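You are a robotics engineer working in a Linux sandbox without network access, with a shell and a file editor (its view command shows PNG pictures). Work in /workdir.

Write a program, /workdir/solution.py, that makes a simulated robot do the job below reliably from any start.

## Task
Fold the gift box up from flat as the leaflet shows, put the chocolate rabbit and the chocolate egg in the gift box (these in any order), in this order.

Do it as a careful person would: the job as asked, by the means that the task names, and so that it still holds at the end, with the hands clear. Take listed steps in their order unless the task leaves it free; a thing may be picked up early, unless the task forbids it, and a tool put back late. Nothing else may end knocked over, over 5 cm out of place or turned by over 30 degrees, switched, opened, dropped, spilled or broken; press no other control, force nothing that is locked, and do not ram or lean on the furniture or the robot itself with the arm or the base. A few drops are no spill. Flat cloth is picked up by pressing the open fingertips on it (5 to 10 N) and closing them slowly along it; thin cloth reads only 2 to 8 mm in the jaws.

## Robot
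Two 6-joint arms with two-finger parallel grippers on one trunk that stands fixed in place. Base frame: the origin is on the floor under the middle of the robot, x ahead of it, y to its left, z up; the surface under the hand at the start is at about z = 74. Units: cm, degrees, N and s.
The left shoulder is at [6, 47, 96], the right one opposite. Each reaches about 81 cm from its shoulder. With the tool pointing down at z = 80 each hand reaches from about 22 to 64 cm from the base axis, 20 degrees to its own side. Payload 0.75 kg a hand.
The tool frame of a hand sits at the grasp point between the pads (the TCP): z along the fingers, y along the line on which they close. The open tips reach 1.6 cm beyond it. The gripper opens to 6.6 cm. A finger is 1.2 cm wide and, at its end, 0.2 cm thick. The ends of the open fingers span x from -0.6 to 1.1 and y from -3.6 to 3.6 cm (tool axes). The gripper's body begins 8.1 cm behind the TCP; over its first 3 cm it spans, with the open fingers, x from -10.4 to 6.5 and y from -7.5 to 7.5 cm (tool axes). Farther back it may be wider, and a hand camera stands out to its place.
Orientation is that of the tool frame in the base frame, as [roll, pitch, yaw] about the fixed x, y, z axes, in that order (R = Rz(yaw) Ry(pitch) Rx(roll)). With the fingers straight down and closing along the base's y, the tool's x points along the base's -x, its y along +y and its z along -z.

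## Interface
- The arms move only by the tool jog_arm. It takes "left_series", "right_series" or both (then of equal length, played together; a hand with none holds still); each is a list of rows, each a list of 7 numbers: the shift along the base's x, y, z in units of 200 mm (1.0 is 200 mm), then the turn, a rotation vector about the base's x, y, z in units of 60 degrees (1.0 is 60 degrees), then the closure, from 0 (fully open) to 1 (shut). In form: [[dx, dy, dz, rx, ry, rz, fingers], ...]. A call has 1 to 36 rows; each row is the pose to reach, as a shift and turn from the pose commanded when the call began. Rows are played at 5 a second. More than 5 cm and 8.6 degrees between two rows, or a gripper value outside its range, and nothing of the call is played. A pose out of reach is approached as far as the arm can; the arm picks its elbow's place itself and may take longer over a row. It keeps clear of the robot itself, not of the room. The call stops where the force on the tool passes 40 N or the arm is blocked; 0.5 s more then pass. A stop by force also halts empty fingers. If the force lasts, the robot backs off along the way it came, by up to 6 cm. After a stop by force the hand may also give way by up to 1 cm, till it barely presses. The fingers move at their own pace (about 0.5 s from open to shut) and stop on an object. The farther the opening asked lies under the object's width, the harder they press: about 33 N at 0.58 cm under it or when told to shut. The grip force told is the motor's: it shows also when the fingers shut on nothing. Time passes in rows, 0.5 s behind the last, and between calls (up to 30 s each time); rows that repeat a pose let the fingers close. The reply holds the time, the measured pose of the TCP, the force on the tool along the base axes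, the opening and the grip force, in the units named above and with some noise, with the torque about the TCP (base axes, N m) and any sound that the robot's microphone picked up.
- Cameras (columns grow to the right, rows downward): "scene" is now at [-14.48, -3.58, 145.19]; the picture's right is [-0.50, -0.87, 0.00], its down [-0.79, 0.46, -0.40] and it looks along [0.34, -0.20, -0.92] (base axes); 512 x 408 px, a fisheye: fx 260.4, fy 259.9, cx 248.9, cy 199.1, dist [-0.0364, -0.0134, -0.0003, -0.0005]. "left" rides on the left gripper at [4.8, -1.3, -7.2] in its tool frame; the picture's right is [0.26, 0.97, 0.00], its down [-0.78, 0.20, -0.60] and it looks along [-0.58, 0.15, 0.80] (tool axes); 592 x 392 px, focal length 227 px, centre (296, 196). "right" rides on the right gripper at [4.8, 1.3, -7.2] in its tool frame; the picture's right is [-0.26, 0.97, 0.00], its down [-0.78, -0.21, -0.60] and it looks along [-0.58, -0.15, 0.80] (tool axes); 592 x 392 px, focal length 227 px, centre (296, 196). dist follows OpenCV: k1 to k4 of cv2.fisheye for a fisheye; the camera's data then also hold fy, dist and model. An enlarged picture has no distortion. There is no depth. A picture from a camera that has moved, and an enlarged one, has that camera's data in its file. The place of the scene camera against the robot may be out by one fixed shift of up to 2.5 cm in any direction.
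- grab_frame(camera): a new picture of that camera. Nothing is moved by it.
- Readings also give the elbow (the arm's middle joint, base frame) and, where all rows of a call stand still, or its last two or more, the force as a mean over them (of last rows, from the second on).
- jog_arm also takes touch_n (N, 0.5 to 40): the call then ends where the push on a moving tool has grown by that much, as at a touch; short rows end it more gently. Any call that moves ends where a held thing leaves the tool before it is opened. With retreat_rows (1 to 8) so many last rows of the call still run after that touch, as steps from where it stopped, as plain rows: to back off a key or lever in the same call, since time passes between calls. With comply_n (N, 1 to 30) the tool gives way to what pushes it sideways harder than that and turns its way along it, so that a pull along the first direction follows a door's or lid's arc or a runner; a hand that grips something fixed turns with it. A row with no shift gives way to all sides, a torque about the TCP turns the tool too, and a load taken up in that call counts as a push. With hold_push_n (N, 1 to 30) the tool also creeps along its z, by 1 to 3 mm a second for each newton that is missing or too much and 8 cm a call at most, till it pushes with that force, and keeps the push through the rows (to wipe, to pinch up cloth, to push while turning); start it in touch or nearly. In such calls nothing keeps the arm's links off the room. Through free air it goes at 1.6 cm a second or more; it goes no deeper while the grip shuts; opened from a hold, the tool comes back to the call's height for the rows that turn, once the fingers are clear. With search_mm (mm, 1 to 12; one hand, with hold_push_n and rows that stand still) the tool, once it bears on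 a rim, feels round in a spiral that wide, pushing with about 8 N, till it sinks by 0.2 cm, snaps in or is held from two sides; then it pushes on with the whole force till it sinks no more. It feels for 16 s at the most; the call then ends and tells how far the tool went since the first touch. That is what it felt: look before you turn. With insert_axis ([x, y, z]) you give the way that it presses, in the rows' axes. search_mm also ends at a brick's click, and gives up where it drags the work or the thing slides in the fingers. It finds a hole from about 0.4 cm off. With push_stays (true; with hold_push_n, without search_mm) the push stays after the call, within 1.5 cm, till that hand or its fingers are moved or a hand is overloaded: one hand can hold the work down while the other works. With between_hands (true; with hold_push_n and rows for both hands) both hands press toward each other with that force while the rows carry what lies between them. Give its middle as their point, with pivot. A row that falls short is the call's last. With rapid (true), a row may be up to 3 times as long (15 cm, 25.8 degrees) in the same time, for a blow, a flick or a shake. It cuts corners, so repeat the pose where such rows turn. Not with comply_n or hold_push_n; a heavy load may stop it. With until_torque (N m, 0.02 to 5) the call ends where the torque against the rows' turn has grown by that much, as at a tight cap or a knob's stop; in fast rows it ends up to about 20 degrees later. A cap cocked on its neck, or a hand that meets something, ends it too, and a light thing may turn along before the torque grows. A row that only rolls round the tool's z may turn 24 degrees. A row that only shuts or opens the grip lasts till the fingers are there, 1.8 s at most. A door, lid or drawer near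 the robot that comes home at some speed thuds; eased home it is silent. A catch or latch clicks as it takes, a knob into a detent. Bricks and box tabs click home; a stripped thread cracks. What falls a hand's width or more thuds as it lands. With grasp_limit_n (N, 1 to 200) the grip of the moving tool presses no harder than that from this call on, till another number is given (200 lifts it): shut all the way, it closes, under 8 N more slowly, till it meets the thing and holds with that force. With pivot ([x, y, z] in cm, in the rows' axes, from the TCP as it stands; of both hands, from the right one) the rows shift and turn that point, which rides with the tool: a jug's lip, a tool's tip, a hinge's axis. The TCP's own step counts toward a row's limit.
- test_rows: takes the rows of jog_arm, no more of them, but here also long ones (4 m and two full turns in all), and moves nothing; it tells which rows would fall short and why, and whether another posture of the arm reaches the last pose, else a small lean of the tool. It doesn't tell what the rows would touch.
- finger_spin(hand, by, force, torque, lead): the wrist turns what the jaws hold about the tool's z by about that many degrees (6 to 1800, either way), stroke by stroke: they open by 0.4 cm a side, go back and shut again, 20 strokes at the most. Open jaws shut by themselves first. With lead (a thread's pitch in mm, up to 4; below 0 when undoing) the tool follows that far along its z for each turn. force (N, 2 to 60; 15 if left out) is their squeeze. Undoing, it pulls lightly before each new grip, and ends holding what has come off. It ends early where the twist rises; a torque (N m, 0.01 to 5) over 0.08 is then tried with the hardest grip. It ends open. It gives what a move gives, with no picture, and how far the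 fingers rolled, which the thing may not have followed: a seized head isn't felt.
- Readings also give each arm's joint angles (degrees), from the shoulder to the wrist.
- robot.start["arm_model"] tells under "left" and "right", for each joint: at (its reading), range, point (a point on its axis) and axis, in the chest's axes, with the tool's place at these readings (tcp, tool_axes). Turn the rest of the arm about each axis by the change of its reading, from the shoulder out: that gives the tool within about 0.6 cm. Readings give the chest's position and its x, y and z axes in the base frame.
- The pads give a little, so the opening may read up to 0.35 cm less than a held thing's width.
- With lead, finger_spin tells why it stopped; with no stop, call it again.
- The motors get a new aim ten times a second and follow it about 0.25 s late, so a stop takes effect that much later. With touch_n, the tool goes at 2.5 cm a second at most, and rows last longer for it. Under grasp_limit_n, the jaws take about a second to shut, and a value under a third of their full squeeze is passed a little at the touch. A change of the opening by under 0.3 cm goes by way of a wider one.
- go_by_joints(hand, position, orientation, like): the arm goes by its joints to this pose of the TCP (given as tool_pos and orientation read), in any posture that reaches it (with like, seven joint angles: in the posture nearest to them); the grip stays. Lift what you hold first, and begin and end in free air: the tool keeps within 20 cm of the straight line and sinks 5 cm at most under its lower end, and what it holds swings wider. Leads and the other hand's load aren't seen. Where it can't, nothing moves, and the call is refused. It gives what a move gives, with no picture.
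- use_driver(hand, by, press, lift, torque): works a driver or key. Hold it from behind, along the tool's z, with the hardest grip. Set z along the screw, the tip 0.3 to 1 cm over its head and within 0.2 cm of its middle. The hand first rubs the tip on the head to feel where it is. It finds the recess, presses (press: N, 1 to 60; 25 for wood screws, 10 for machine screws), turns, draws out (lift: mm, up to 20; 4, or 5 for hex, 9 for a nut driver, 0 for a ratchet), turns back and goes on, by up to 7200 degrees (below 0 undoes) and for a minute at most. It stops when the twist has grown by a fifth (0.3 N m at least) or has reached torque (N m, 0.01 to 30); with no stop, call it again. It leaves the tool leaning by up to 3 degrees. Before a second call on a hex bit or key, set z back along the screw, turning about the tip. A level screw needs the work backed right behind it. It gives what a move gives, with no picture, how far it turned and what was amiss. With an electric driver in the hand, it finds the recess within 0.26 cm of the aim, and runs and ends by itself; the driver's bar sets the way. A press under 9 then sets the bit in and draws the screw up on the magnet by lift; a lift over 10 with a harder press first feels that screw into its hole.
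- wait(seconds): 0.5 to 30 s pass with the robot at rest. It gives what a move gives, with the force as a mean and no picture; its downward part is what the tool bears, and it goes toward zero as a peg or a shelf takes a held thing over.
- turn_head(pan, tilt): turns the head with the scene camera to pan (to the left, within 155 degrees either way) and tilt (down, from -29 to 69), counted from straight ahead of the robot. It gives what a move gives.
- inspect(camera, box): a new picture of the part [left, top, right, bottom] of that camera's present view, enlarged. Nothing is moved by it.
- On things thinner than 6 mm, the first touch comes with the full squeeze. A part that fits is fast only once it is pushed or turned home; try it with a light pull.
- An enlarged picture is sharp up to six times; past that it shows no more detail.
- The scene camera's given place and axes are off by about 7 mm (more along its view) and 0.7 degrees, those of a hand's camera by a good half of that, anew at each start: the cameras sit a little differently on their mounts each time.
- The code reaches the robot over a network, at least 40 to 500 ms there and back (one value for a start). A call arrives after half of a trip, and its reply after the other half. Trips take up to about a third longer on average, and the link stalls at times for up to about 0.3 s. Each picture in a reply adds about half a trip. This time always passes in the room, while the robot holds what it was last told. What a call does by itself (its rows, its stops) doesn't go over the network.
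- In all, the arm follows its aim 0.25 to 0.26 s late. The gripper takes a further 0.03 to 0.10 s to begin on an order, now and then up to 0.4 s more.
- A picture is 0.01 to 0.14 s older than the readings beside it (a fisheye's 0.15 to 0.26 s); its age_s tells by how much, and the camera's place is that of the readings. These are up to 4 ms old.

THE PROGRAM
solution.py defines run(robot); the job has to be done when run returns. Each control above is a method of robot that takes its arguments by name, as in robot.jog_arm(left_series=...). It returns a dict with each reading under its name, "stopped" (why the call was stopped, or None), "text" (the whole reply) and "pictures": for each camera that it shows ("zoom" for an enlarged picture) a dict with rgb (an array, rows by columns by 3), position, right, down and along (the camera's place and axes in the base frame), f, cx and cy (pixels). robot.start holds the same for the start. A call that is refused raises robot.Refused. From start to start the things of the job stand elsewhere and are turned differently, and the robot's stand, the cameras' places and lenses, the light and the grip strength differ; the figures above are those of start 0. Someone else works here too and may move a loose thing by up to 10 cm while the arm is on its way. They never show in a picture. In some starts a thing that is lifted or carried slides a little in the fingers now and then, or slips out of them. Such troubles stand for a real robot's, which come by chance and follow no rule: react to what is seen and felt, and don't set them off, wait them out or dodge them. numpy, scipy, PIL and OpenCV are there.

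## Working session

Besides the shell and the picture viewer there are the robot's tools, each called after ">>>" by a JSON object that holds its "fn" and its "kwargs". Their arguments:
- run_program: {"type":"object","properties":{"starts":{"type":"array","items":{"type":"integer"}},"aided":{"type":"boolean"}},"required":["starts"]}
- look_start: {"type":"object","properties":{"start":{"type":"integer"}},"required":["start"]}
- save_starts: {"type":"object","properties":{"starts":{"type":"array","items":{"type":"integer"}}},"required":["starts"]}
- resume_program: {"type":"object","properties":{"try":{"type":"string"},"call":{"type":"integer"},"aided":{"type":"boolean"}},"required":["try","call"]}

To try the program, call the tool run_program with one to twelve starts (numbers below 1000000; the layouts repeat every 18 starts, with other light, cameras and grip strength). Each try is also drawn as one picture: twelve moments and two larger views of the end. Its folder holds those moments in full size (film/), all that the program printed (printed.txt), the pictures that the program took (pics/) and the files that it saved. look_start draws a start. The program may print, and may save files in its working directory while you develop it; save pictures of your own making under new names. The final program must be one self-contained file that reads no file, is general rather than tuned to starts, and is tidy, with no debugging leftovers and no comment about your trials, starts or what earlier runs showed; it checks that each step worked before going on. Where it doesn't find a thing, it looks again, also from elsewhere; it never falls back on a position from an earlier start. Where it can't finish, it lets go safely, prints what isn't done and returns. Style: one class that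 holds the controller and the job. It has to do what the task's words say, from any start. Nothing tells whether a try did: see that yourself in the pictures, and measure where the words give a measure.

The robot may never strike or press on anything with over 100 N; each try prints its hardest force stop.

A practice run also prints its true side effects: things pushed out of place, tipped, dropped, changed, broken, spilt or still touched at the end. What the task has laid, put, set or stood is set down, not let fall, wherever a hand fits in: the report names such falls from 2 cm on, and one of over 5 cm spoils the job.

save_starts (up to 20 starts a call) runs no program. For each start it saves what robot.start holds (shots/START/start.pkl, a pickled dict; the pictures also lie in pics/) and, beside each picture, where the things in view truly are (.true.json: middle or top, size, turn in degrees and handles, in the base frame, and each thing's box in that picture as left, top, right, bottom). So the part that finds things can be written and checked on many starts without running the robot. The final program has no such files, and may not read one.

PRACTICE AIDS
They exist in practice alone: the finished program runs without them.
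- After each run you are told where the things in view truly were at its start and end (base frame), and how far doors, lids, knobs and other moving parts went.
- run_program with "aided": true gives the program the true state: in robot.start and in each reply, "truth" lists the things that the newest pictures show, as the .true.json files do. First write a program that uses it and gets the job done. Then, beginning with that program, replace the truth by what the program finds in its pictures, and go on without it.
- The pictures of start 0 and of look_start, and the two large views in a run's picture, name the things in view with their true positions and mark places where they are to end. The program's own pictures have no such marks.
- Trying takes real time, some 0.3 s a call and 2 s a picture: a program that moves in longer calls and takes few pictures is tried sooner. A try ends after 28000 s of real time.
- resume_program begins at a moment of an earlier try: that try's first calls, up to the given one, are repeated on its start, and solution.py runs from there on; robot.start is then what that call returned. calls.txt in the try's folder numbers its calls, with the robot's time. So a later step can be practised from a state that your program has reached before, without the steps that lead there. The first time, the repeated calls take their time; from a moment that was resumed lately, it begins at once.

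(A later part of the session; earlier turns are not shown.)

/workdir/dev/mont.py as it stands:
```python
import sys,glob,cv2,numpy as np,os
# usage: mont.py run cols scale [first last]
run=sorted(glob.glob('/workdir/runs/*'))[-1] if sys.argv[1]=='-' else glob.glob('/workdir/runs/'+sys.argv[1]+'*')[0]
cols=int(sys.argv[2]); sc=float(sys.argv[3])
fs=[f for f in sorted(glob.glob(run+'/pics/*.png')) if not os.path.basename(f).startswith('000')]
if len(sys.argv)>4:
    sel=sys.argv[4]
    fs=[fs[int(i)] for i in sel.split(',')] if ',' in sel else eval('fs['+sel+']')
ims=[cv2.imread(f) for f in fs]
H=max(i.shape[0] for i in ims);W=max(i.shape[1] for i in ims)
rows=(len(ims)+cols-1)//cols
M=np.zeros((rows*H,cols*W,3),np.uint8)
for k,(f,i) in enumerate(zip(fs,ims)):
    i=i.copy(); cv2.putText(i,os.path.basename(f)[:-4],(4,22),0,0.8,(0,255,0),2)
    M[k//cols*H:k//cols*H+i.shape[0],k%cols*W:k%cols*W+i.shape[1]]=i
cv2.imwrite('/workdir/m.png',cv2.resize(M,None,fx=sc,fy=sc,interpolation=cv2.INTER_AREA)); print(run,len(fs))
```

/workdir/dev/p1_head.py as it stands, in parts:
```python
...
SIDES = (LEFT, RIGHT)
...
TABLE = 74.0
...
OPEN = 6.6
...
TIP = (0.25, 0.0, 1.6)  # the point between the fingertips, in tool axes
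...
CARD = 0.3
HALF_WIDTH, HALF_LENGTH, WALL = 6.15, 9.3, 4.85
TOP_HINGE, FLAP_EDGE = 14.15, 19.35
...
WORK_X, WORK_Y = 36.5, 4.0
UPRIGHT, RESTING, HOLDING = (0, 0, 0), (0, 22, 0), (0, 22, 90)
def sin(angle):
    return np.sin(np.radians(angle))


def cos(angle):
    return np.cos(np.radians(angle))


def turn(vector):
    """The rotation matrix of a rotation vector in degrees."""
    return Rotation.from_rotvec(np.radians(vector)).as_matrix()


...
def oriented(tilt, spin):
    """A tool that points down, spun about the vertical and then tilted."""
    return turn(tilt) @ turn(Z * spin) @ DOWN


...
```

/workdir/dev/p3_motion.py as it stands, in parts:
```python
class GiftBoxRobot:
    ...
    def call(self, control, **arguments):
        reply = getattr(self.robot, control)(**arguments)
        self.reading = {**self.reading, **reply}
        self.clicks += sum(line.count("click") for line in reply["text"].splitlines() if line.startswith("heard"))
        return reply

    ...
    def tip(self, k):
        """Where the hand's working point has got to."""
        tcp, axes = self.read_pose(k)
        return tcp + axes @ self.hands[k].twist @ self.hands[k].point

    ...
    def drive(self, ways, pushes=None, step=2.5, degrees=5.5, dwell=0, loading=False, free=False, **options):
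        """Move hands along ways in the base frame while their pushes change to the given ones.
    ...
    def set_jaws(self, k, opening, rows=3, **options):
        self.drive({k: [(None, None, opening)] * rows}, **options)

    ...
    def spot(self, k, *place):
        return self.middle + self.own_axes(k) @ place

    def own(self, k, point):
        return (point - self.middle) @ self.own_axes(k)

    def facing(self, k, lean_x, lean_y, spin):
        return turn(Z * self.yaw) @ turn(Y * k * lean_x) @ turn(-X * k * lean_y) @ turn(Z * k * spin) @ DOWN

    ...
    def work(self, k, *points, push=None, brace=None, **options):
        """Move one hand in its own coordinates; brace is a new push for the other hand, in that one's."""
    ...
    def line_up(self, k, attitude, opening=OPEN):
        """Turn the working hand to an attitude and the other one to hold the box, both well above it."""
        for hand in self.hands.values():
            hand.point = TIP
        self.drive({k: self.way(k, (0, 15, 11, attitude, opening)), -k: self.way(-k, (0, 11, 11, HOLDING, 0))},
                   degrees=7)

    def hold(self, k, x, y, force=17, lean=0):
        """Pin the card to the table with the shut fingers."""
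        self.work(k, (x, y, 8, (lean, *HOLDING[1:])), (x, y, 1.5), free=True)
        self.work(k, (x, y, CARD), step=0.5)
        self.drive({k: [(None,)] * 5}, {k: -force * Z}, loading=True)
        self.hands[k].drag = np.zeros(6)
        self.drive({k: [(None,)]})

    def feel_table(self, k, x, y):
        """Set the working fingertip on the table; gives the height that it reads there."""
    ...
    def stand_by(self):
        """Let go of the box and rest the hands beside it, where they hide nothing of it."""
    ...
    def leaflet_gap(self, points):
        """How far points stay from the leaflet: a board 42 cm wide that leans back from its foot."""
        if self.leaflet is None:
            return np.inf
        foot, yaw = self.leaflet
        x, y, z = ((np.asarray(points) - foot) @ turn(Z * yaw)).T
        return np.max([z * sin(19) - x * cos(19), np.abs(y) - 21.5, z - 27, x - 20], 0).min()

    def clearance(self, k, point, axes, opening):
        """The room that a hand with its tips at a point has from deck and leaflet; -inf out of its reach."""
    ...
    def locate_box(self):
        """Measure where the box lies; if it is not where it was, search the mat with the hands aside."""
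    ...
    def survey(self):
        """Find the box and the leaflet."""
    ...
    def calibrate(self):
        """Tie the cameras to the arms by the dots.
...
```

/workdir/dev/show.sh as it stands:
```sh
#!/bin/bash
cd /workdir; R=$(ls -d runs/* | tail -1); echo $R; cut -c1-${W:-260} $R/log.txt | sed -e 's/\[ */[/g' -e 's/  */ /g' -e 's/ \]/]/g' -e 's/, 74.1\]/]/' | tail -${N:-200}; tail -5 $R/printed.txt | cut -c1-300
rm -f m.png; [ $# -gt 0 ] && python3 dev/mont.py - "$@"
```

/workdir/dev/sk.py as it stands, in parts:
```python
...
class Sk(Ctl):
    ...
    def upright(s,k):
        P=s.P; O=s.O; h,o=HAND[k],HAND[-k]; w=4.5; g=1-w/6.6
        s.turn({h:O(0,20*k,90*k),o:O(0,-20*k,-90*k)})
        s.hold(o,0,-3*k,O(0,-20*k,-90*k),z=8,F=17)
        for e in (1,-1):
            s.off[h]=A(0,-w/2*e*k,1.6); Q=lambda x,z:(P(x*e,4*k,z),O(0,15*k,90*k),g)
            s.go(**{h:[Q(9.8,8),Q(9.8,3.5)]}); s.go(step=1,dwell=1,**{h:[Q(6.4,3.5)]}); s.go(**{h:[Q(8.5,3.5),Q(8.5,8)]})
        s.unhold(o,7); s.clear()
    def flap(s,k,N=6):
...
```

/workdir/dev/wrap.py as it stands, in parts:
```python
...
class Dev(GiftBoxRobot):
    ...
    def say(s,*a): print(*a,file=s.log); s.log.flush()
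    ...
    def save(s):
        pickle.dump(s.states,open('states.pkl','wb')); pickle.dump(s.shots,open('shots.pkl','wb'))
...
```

>>> {"fn": "run_program", "kwargs": {"starts": [17], "aided": true}}

```text
start 17: the program ran to its end; ended at 132 s after 74 calls; force stops 0; side effects: none; picture: runs/068_start17/film.png
truly, at the start (base frame, cm): gift box middle [36.3, 0.4, 74.1], turned -71.0 degrees; chocolate rabbit middle [39.2, 32.3, 77.9], turned 11.0 degrees; gift box inside top [36.7, 0.5, 74.3], turned -71.0 degrees; chocolate egg middle [33.7, -41.1, 75.5], turned 172.0 degrees; gift box right inner wall middle [42.0, -15.8, 74.1], turned to 0.0 degrees (shut 90.0, open 0.0); gift box right wall top middle [41.1, -13.3, 74.1], turned to 0.0 degrees (shut 90.0, open 0.0); gift box right front ear middle [32.2, -13.4, 74.1], turned to 0.0 degrees (shut 90.0, open 0.0); gift box right outer wall middle [40.2, -10.7, 74.1], turned to 0.0 degrees (shut 90.0, open 0.0); leaflet middle [60.9, -16.0, 87.3], turned -88.0 degrees; gift box left wall top middle [31.5, 14.1, 74.1], turned to 0.0 degrees (shut 90.0, open 0.0); gift box left outer wall middle [32.4, 11.5, 74.1], turned to 0.0 degrees (shut 90.0, open 0.0); gift box left inner wall middle [30.6, 16.6, 74.1], turned to 0.0 degrees (shut 90.0, open 0.0); gift box right back ear middle [48.1, -7.9, 74.1], turned to 0.0 degrees (shut 90.0, open 0.0); gift box left back ear middle [40.4, 14.2, 74.1], turned to 0.0 degrees (shut 90.0, open 0.0); gift box left front ear middle [24.5, 8.6, 74.1], turned to 0.0 degrees (shut 90.0, open 0.0); gift box front wall middle [28.2, -2.4, 74.1], turned to 0.0 degrees (shut 90.0, open 0.0)
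truly, at the end (base frame, cm): gift box middle [36.3, 0.4, 74.1], turned -71.0 degrees; chocolate rabbit middle [39.2, 32.3, 77.9], turned 11.0 degrees; gift box inside top [36.7, 0.5, 74.3], turned -71.0 degrees; chocolate egg middle [33.7, -41.1, 75.5], turned 172.0 degrees; gift box left inner wall middle [30.6, 16.6, 74.1], turned to 0.0 degrees (shut 90.0, open 0.0); gift box right inner wall middle [42.0, -15.8, 74.1], turned to 0.0 degrees (shut 90.0, open 0.0); gift box right front ear middle [32.2, -13.4, 74.1], turned to 0.0 degrees (shut 90.0, open 0.0); gift box left wall top middle [31.5, 14.1, 74.1], turned to 0.0 degrees (shut 90.0, open 0.0); gift box left back ear middle [40.4, 14.2, 74.1], turned to 0.0 degrees (shut 90.0, open 0.0); gift box right wall top middle [41.1, -13.3, 74.1], turned to 0.0 degrees (shut 90.0, open 0.0); gift box left outer wall middle [32.4, 11.5, 74.1], turned to 0.0 degrees (shut 90.0, open 0.0); gift box right outer wall middle [40.2, -10.7, 74.1], turned to 0.0 degrees (shut 90.0, open 0.0); leaflet middle [60.9, -16.0, 87.3], turned -88.0 degrees; gift box left front ear middle [24.5, 8.6, 74.1], turned to 0.0 degrees (shut 90.0, open 0.0); gift box right back ear middle [48.1, -7.9, 74.1], turned to 0.0 degrees (shut 90.0, open 0.0)
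truly, parts that move: gift box right inner wall turns from 90 (shut) to 0 (open) degrees: 0 at the start, 0 to 0 on the way, 0 at the end; gift box right wall top turns from 90 (shut) to 0 (open) degrees: 0 at the start, 0 to 0 on the way, 0 at the end; gift box right front ear turns from 90 (shut) to 0 (open) degrees: 0 at the start, 0 to 0 on the way, 0 at the end; gift box right outer wall turns from 90 (shut) to 0 (open) degrees: 0 at the start, 0 to 0 on the way, 0 at the end; gift box left wall top turns from 90 (shut) to 0 (open) degrees: 0 at the start, 0 to 0 on the way, 0 at the end; gift box left outer wall turns from 90 (shut) to 0 (open) degrees: 0 at the start, 0 to 0 on the way, 0 at the end; gift box left inner wall turns from 90 (shut) to 0 (open) degrees: 0 at the start, 0 to 0 on the way, 0 at the end; gift box right back ear turns from 90 (shut) to 0 (open) degrees: 0 at the start, 0 to 0 on the way, 0 at the end
```

```bash
cd /workdir && W=200 dev/show.sh 6 0.5; ls runs/068_start17 runs/068_start17/pics | head -80 | tr '\n' ' '
```

```text
runs/068_start17
== survey() #0
#1 r[-0.5 18.9 29.2] e[0. -0. 0.2] F11 w6.6 egg=[33.7, -41.1, 75.5]172,0 rabbit=[39.2, 32.3, 77.9]11,0 box=[36.3, 0.4]-71,0
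#2 l[-3.6 38.8 27.2] e[-0.1 -0.2 0.2] F16 w6.6 r[3.6 39.1 27.2] e[0.1 0.1 0.2] F16 w6.6
#5 look [37.2 -0.1] 19.3 scale 0.999 err [0.9 -0.5] 0.3 
#6 look [37.3 -0.1] 19.3 scale 0.999 err [1. -0.5] 0.3 
leaflet (array([52.6, -17.2, 74.]), np.float64(2.0))
== calibrate() #9
#10 l[0.5 1.9 10.] e[-0.1 0.1 0.] F7 w6.6
#12 l[0.7 2. 10.] e[0. 0.1 -0.] F6 w6.6
#14 l[0.6 2. 10.] e[-0.1 0.2 -0.] F10 w6.6
#16 l[0.6 1.9 13.9] e[-0. 0.1 -0.1] F10 w6.6
#17 l[8.8 38.3 27.1] e[-0.1 0. 0.1] F13 w6.6 r[17.2 35.4 27.2] e[0.3 0.1 0.2] F3 w6.6
#18 look [37.3 -0.1] 19.3 scale 0.999 err [1. -0.5] 0.3 
#19 r[0.8 1.9 10.] e[0.2 0. -0.] F5 w6.6
#21 r[0.7 1.8 10.1] e[0. -0.1 0.1] F9 w6.6
#23 r[0.8 1.9 10.] e[0.2 0.1 0.] F9 w6.6
#25 r[0.8 1.8 14.] e[0.1 -0.1 -0.] F10 w6.6
#26 l[8.7 38.7 27.2] e[-0.2 0.4 0.2] F6 w6.6 r[16.9 35.4 27.2] e[-0.1 0.1 0.2] F14 w6.6
#27 look [37.3 -0.] 19.3 scale 0.999 err [1. -0.4] 0.3 
#28 look [36.3 0.1] 19.3 scale 0.999 err [-0. -0.3] 0.3 
[-4.2 2.6 2.6] [-0.6 0.5 2.]
[7.4 0.6 -9.2] [-0.2 -0. 5.7]
#30 l[13.3 29.6 11.8] e[-0.1 0.2 -0.2] F7 w6.6
#32 l[22.3 31.2 8.2] e[0. 0.1 0.2] F8 w6.6
#34 l[19. 36.5 7.9] e[-0.1 0.1 -0.1] F6 w6.6
#36 l[13.2 38.5 7.8] e[-0.1 0.1 -0.2] F6 w6.6
#38 l[7.3 36.3 7.7] e[-0.2 0. -0.3] F10 w6.6
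#40 l[4.4 30.9 7.8] e[-0.1 0.1 -0.2] F8 w6.6
#42 l[5.5 24.8 8.] e[-0.1 0. -0.] F8 w6.6
#44 l[10.4 21. 8.] e[-0. 0.1 0.] F6 w6.6
#46 l[16.6 20.9 8.1] e[0. -0. 0.1] F7 w6.6
#48 l[14. 31.3 10.9] e[-0.1 0. -0.1] F8 w6.6
#50 l[15.1 28.6 11.] e[-0.2 -0.1 -0.] F8 w6.6
#52 l[12.7 27.6 11.] e[-0. 0.1 -0.] F6 w6.6
#54 l[12.9 27.4 14.2] e[0.2 -0.2 0.2] F10 w6.6
#55 l[9.8 37.7 27.2] e[0.1 -0.1 0.2] F10 w6.6 r[16.4 36. 27.3] e[0.3 0.2 0.3] F9 w6.6
#57 r[16.2 38.1 11.8] e[0.1 0. -0.2] F8 w6.6
skip -150
#59 r[10.3 31. 8.] e[-0. -0. 0.] F7 w6.6
#61 r[16.2 29. 8.] e[-0. -0. -0.] F8 w6.6
skip -30
skip 10
skip 50
#63 r[19.2 46.5 7.9] e[0.1 -0.1 -0.1] F8 w6.6
#65 r[12.9 46.5 8.] e[-0. 0. 0.] F8 w6.6
#67 r[15.4 36.2 10.9] e[0. 0. -0.1] F8 w6.6
#69 r[14.3 38.7 11.] e[0.1 -0. 0.] F8 w6.6
#71 r[16.8 39.9 10.9] e[0. -0. -0.1] F8 w6.6
#73 r[16.6 40. 14.2] e[-0.1 0.1 0.2] F11 w6.6
#74 l[9.9 37.7 27.8] e[0.1 -0.1 0.8] F4 w6.6 r[16.1 35.9 27.3] e[0. 0. 0.3] F10 w6.6
/workdir/runs/068_start17 37
runs/068_start17: calls.txt film film.png log.txt pics printed.txt shots.pkl solution.py states.pkl  runs/068_start17/pics: 000_left.json 000_left.png 000_right.json 000_right.png 000_scene.json 000_scene.png 004_scene.json 004_scene.png 005_zoom.json 005_zoom.png 006_zoom.json 006_zoom.png 007_zoom.json 007_zoom.png 008_zoom.json 008_zoom.png 009_zoom.json 009_zoom.png 012_left.json 012_left.png 014_left.json 014_left.png 017_left.json 017_left.png 021_zoom.json 021_zoom.png 023_right.json 023_right.png 026_right.json 026_right.png 028_right.json 028_right.png 032_zoom.json 032_zoom.png 033_zoom.json 033_zoom.png 034_zoom.json 034_zoom.png 037_left.json 037_left.png 040_left.json 040_left.png 042_left.json 042_left.png 045_left.json 045_left.png 047_left.json 047_left.png 050_left.json 050_left.png 052_left.json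 052_left.png 055_left.json 055_left.png 057_left.json 057_left.png 060_left.json 060_left.png 062_left.json 062_left.png 065_left.json 065_left.png 068_zoom.json 068_zoom.png 071_right.json 071_right.png 073_right.json 073_right.png 
```

View /workdir/m.png

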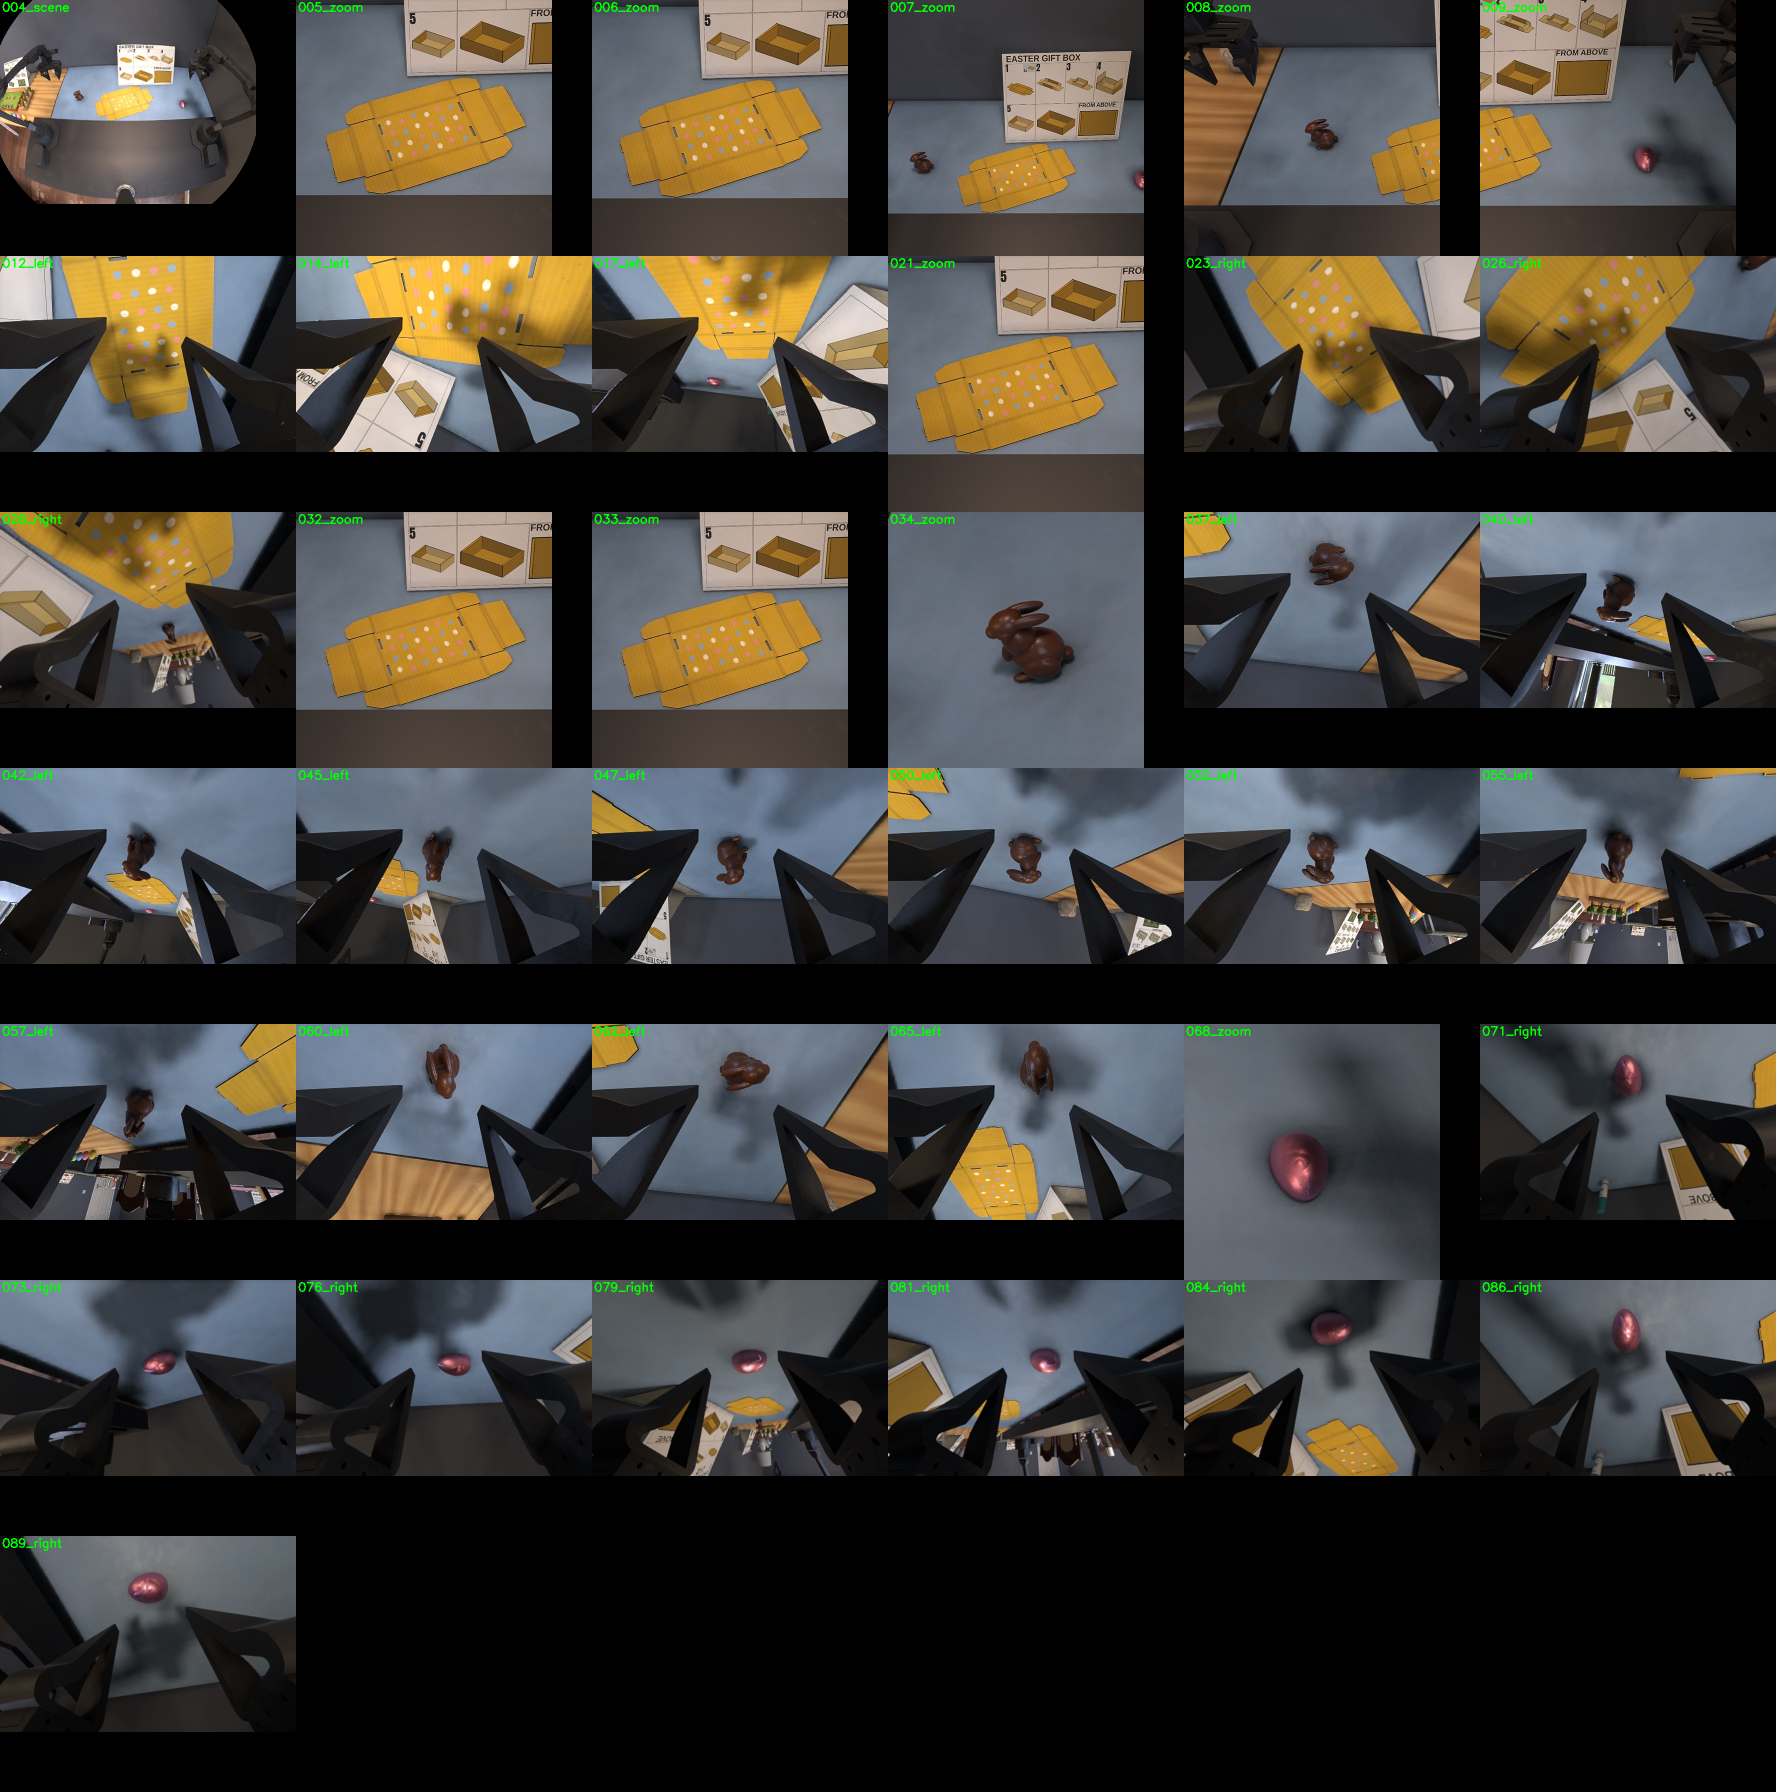

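```bash
cd /workdir && cat > dev/p4_fold.py <<'E'

    # ------------------------------------------------------------ folding

    def drag(self, middle, yaw):
        """Slide the blank to a pose with a fingertip on each end flap."""
        poses = [(self.middle + (middle - self.middle) * part, self.yaw + (yaw - self.yaw) * part)
                 for part in np.linspace(0, 1, int(max(np.linalg.norm(middle - self.middle),
                                                       abs(yaw - self.yaw) / 5)) + 2)]
        tracks, axes = {}, {}
        for k, hand in self.hands.items():
            options = [([place + turn(Z * angle) @ [x, 11.7 * k, CARD] for place, angle in poses],
                        oriented(-X * k * 20, k * spin)) for spin in (0, 90) for x in (0, 2.5, -2.5, 4.5, -4.5)]
            tracks[k], axes[k] = max(options, key=lambda option: min(
                1.5, *(self.clearance(k, option[0][end], option[1], 0) for end in (0, -1))))
            hand.point = TIP
        self.drive({k: [(tracks[k][0] + 12 * Z, axes[k], 0), (tracks[k][0] + 7 * Z,)] for k in SIDES}, degrees=7)
        self.drive({k: [(tracks[k][0] + 1.2 * Z,)] for k in SIDES}, free=True)
        self.drive({k: [(tracks[k][0],)] for k in SIDES}, step=0.5)
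        self.drive({k: [(None,)] * 3 for k in SIDES}, {k: -8 * Z for k in SIDES}, loading=True)
        self.drive({k: [(point,) for point in tracks[k][1:]] for k in SIDES}, dwell=2)
        self.middle, self.yaw = middle, yaw

    def crease(self, k):
        """Pin the other long wall and tip the blank up by the edge of this one, which loosens the crease there."""
        def arc(angle, rise=0):
            return -HALF_WIDTH + 16.95 * cos(angle), 0.8, table + rise + 16.95 * sin(angle)

        def along(angle):
            return -9 * cos(angle - 6), 0, -9 * sin(angle - 6)

        self.line_up(k, (10, 25, -90))
        self.hands[k].point = (0.6, OPEN / 2, 1.6)
        self.work(k, (12.1, 2.8, 8), (12.1, 0.8, 1.5), free=True)
        lean = max(range(0, -13, -3), key=lambda lean: min(0.7, self.clearance(
            -k, self.spot(-k, 7.6, 0.8, CARD), self.facing(-k, lean, *HOLDING[1:]), 0)))
        self.hold(-k, 7.6, 0.8, lean=lean)
        table = self.feel_table(k, 12.1, 0.8)
        self.work(k, arc(0, -0.1), push=(-4, 0, -2), step=0.5)
        self.work(k, *(arc(0, rise) for rise in (-0.1, -0.05, 0, 0.05)), push=(-9, 0, -1), brace=(-2.7, 0, -17))
        for angles in ((1, 2, 3.5, 5, 7, 9), (11, 13.5, 16, 18.5, 21), (24, 27, 30, 33, 36, 36)):
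            self.work(k, *map(arc, angles), push=along(angles[-1]), step=1)
        self.work(k, *map(arc, (32, 28, 24, 20)), push=(-3, 0, 0), step=2)
        self.work(k, (12.1, 0.8, 4), push=(0, 0, 0), brace=(0, 0, -10), step=1)

    def raise_wall(self, k):
        """Get a fingertip under the loosened long wall and lay it far over, so that it stays upright."""
        def edge(angle, under):
            return 6 + WALL * cos(angle), 3, table + WALL * sin(angle) - under

        def face(angle, radius=3.1):
            return (HALF_WIDTH + radius * cos(angle) + 0.2 * sin(angle), 3,
                    table + 0.15 + radius * sin(angle) - 0.2 * cos(angle))

        self.line_up(k, (11, 28, -90))
        self.hands[k].point = (0.6, OPEN / 2, 1.6)
        self.work(k, (12, 5, 8), (12, 3, 1.5), free=True)
        self.hold(-k, 0.7, 1.5)
        table = self.feel_table(k, 12, 3)
        self.work(k, (11.8, 3, table + 0.15), (10.8, 3, table + 0.2), push=(0, 0, 0), step=0.6)
        self.work(k, edge(15, 0.85), edge(20, 0.9), push=(-6, 0, 1), brace=(-2, 0, -17), step=0.7)
        self.work(k, *map(edge, (30, 40, 50, 60, 70), (1.0, 1.1, 1.2, 1.4, 1.5)), push=(-4, 0, 0), step=0.7)
        self.work(k, *map(face, range(90, 141, 10)), push=(-3, 0, -4), step=0.7, dwell=3)
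        self.work(k, face(148, 3.4), push=(-2, 0, -4.5), step=0.7, dwell=2)
        self.call("wait", seconds=10)
        self.work(k, *map(face, range(130, 79, -10)), (9, 3, 3.5), push=(0, 0, 0), brace=(0, 0, -10), step=1)
        self.work(k, (9, 5, 8))

    def fold_ears(self, k, walls):
        """Take each named ear of this end between the jaws and sweep it far into the box."""
        def at(x, y, z, lean):
            return x * side, y, z, (lean * side, 15, 90)

        self.line_up(k, (0, 15, 90), 3.6)
        self.hold(-k, 0, 3)
        for side in walls:
            self.hands[k].point = (0, -1.8 * side, 1.6)
            self.work(k, at(9.3, 12.8, 8, 0), at(9.3, 12.8, 1.4, 0), free=True)
            for places in ([(6.3, 12.9, 14)], [(4.2, 12.2, 14)], [(2.9, 10.3, 8)], [(2.9, 8, 0), (4, 6.3, -6)],
                           [(5.1, 5.8, -8)]):
                self.work(k, *(at(x, y, 1.4, lean) for x, y, lean in places), step=1, degrees=3, dwell=1)
            self.call("wait", seconds=1)
            self.work(k, at(4, 6.5, 1.5, -5), at(2.9, 8.5, 1.6, 0), at(2.9, 11.5, 2, 0), at(2.9, 12.5, 8, 0), step=1.5)

    def right_walls(self, k):
        """Push both long walls in until they stand straight."""
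        self.line_up(k, (0, 15, 90), 4.5)
        self.hold(-k, 0, 3)
        for side in SIDES:
            self.hands[k].point = (0, -2.25 * side, 1.6)
            self.work(k, (9.8 * side, 4, 8), (9.8 * side, 4, 3.5))
            self.work(k, (6.4 * side, 4, 3.5), step=1, dwell=1)
            self.work(k, (8.5 * side, 4, 3.5), (8.5 * side, 4, 8))

    def curl_flap(self, k):
        """Lift the end flap's last panel by its edge and lay it over, so that it stays upright."""
        def at(lean, *places):
            return [(0, y, table + z, (0, lean, 0)) for y, z in places]

        def face(*angles):
            return [(TOP_HINGE + 3.3 * cos(a) + 0.15 * sin(a), 0.15 + 3.3 * sin(a) - 0.15 * cos(a)) for a in angles]

        self.line_up(k, (0, 10, 0))
        self.hands[k].point = (0.25, k * OPEN / 2, 1.6)
        self.work(k, (0, 20.6, 9), (0, 20.6, 1.5), free=True)
        self.hold(-k, 0, 3.3)
        table = self.feel_table(k, 0, 20.6)
        self.work(k, *at(10, (19.2, -0.1)), push=(0, -4, -2), step=0.5)
        self.work(k, *at(10, *((19.2, z) for z in (-0.1, -0.05, 0, 0.05))), push=(0, -7, -1))
        edge, angles = self.own(k, self.tip(k))[1], (2, 5, 9, 14, 20, 27, 34, 41, 48)
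        self.work(k, *at(10, *((edge - 5.2 + 5.2 * cos(a), 5.2 * sin(a)) for a in angles)),
                  push=[(0, -7 * cos(a - 14), -7 * sin(a - 14)) for a in angles], step=1, dwell=10)
        self.work(k, *at(10, (19.3, 4)), push=(0, 0, 0))
        self.work(k, *at(10, (20.6, 2.5), (20.3, 0.3)), step=1.5)
        self.work(k, *at(10, (19.05, 0.35), (18.5, 1.6)), push=(0, -1, 0), step=0.7)
        self.work(k, *at(10, (17.7, 2.7), (16.6, 3.3)), push=(0, -2, 0), step=0.7)
        self.work(k, *at(10, (15.3, 3.6), (14.3, 3.5)), push=(0, -3, 0), step=0.7)
        self.work(k, *at(15, *face(105, 120)), push=(0, -2, -2), step=0.7, dwell=2)
        self.work(k, *at(22, *face(135)), push=(0, -2, -3), step=0.7, dwell=2)
        self.work(k, *at(22, *face(145, 152)), push=(0, -1.5, -4), step=0.7, dwell=2)
        self.call("wait", seconds=8)
        self.work(k, *at(22, *face(135, 120, 105, 90), (16, 3.5)), push=(0, 0, 0), step=1)

    def lift_end(self, k):
        """Grip the curled panel and lift the end wall by it, which loosens the wall's crease."""
        def at(angle):
            lean = -angle / 2
            return (0, HALF_LENGTH + WALL * cos(angle) + 2.05 * sin(lean),
                    0.15 + WALL * sin(angle) + 2.05 * cos(lean), (0, lean, 0))

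        self.hands[k].point = TIP
        self.work(k, (0, TOP_HINGE, 5, (0, 10, 0), 4))
        self.work(k, (0, TOP_HINGE, 2.2, UPRIGHT), free=True)
        self.set_jaws(k, 0, rows=4, grasp_limit_n=200)
        self.work(k, *map(at, (8, 16, 24, 32, 40)), push=(0, -1, 3), step=1, dwell=10)
        self.work(k, at(32), at(24), push=(0, 0, 0), step=1)
        self.set_jaws(k, 5.3)

    def roll_end(self, k):
        """Raise the end wall with the outer finger; the inner one then rolls the flap over and down."""
        def outer(y, z, lean=38, opening=OPEN):
            return 0, y - opening / 2 * cos(lean), z + opening / 2 * sin(lean), (0, lean, 0), opening

        def face(angle, radius):
            return outer(HALF_LENGTH + radius * cos(angle) + 0.2 * sin(angle),
                         0.15 + radius * sin(angle) - 0.2 * cos(angle))

        def close(push, *places):
            """Bring the inner finger to places, the arm first and then the jaws, the outer one on the wall."""
            points, opening = [], self.hands[k].opening
            for y, z, lean in places:
                narrower = (9.65 - y) / cos(lean)
                point = outer(9.65, z - narrower * sin(lean), lean, narrower)
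                points, opening = points + [(*point[:4], opening), point], narrower
            self.work(k, *points, push=push, dwell=1)

        self.work(k, outer(15.5, 4, 10), outer(15.8, 2))
        self.work(k, outer(15.5, 0.5), free=True)
        self.work(k, outer(13.2, 0.5), outer(12.4, 1.5), push=(0, -2, 1), step=0.7)
        self.work(k, *map(face, (40, 50, 60, 70, 78), (3.5, 3.6, 3.7, 3.8, 3.9)), push=(0, -3, 0), step=0.7, dwell=1)
        self.work(k, outer(9.65, 4.0, 40), step=0.3, dwell=3)
        close((0, -2, 0), (5.1, 7.8, 40), (5.6, 7.4, 40), (6.1, 7.0, 40), (6.5, 6.6, 40))
        close((0, -1, -2), (6.5, 6.1, 40), (6.5, 5.6, 40))
        for place in ((6.4, 5.1, 38), (6.1, 4.5, 31), (5.9, 3.8, 23)):
            close((0, 0, -4), place)
        close((0, 0, -2), (6.1, 3.0, 17), (6.3, 2.2, 10))
        close((0, 0, 0), (6.3, 1.3, 4), (6.3, 0.75, 0))

    def latch(self, k):
        """Pinch the double wall at its foot, so that its tabs drop into the slots."""
        for y, opening in ((8.3, 2.3), (8.65, 1.5), (9.0, 0)):
            self.work(k, (0, y, 0.75, UPRIGHT), (0, y, 0.75, UPRIGHT, opening), dwell=2)
        self.set_jaws(k, 2.3)
        self.work(k, (0, 9, 8.5), push=(0, 0, 0))

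    def seat(self, k):
        """Press the wall's top down."""
        self.work(k, (0, 8.8, 8, UPRIGHT, 0), (0, 8.8, 6.2), free=True)
        self.work(k, (0, 8.8, 5.15), step=0.4)
        self.drive({k: [(None,)] * 4}, {k: -6 * Z}, loading=True)
        self.work(k, (0, 8.8, 5.15), (0, 8.8, 8.5), push=[(0, 0, 0)])

    def bring_box(self, x):
        """Have the box lie square, x cm ahead, where both hands reach all of it."""
        near = self.leaflet is not None and self.leaflet_gap([[x + 17, WORK_Y + y, TABLE] for y in (-15, 0, 15)]) < 1
        middle, yaw = np.array([x, WORK_Y, TABLE]), np.clip(self.leaflet[1], -8, 8) if near else 0
        for _ in range(4):
            self.locate_box()
            if abs(self.middle[0] - x) < 0.7 and abs(self.middle[1] - WORK_Y) < 2.5 and abs(self.yaw - yaw) < 4:
                return
            self.drag(middle, yaw)
            self.stand_by()
        raise RuntimeError("the blank does not slide into place")

    def room_ahead(self, back):
        """The farthest place up to WORK_X at which the box's middle is so far from the leaflet."""
        places = np.arange(WORK_X, 30, -0.25)
        return next((x for x in places if self.leaflet_gap([[x + back, WORK_Y + y, TABLE] for y in (-3, 3, 9)]) > 0),
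                    places[-1])
E
cat > dev/e10.py <<'E'
def run(robot):
    s=Dev(robot)
    def do(f,*a):
        f(*a); s.stand_by(); s.locate_box()
    try:
        s.survey(); s.say('leaflet',s.leaflet); s.calibrate()
        for k,h in s.hands.items(): s.say('cal',h.mount*10,h.mount_turn)
        A=s.room_ahead(16); C=max(33,s.room_ahead(13.5)); s.say('A,C =',A,C)
        s.bring_box(A); do(s.crease,1)
        s.bring_box(WORK_X); do(s.crease,-1); s.bring_box(WORK_X); do(s.raise_wall,-1)
        s.bring_box(A); do(s.raise_wall,1)
        s.bring_box(C)
        for k in SIDES: do(s.fold_ears,k,(k,-k))
        do(s.right_walls,1)
        for k in SIDES:
            s.curl_flap(k); s.lift_end(k); s.roll_end(k); s.latch(k); do(s.seat,k)
    except RuntimeError as e: print('ERR',e)
    finally: s.save()
E
cat dev/p1_head.py dev/p3_motion.py dev/p4_fold.py dev/wrap.py dev/e10.py > solution.py
python3 - <<'E'
import json,glob
for s in range(18):
    T={}
    for f in glob.glob(f'shots/{s}/pics/*.true.json')+glob.glob(f'shots/{s+18}/pics/*.true.json'):
        d=json.load(open(f)); d=d if isinstance(d,list) else d.get('things',d)
        for t in d: T[t['name']]=t
    print(s,*[f"{n.split()[-1]} ({T[n]['centre'][0]:.0f},{T[n]['centre'][1]:.0f}) {T[n]['yaw']:.0f}" for n in('gift box','chocolate rabbit','chocolate egg','leaflet') if n in T],sep=' | ')
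E
```

```text
0 | box (40,-4) -96 | rabbit (59,20) 77 | egg (35,-43) 110
1 | box (40,2) 60 | rabbit (37,25) 37 | egg (33,-32) 71
2 | box (34,4) 114 | rabbit (46,25) -32 | egg (32,-37) -152 | leaflet (67,-4) -93
3 | box (46,4) -70 | rabbit (54,38) -67 | egg (36,-22) -137
4 | box (32,-13) -84 | rabbit (30,19) 104 | egg (33,-35) -23 | leaflet (57,-1) -92
5 | box (41,-9) 87 | rabbit (46,23) 114 | egg (31,-28) 93
6 | box (46,-3) -76 | rabbit (53,26) 38 | egg (43,-30) -151
7 | box (38,1) -105 | rabbit (35,25) 94 | egg (36,-30) -23
8 | box (36,-4) 53 | rabbit (60,17) -30 | egg (49,-38) -99
9 | box (40,-16) 85 | rabbit (39,18) 144 | egg (60,-43) -170
10 | box (38,-6) -82 | rabbit (43,26) 82 | egg (37,-33) 15
11 | box (36,-4) 93 | rabbit (30,29) -92 | egg (34,-32) -149
12 | box (31,-8) 45 | rabbit (38,23) -14 | egg (22,-33) -137 | leaflet (58,6) -82
13 | box (38,-1) -69 | rabbit (46,31) -167 | egg (47,-26) 107 | leaflet (62,8) -91
14 | box (44,-4) 83 | rabbit (27,17) 79 | egg (38,-37) -167
15 | box (39,-5) -104 | rabbit (33,19) 143 | egg (31,-34) 109
16 | box (30,-0) -113 | rabbit (39,23) -56 | egg (48,-29) 99 | leaflet (62,7) -74
17 | box (36,0) -71 | rabbit (39,32) 11 | egg (34,-41) 172 | leaflet (61,-16) -88
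```

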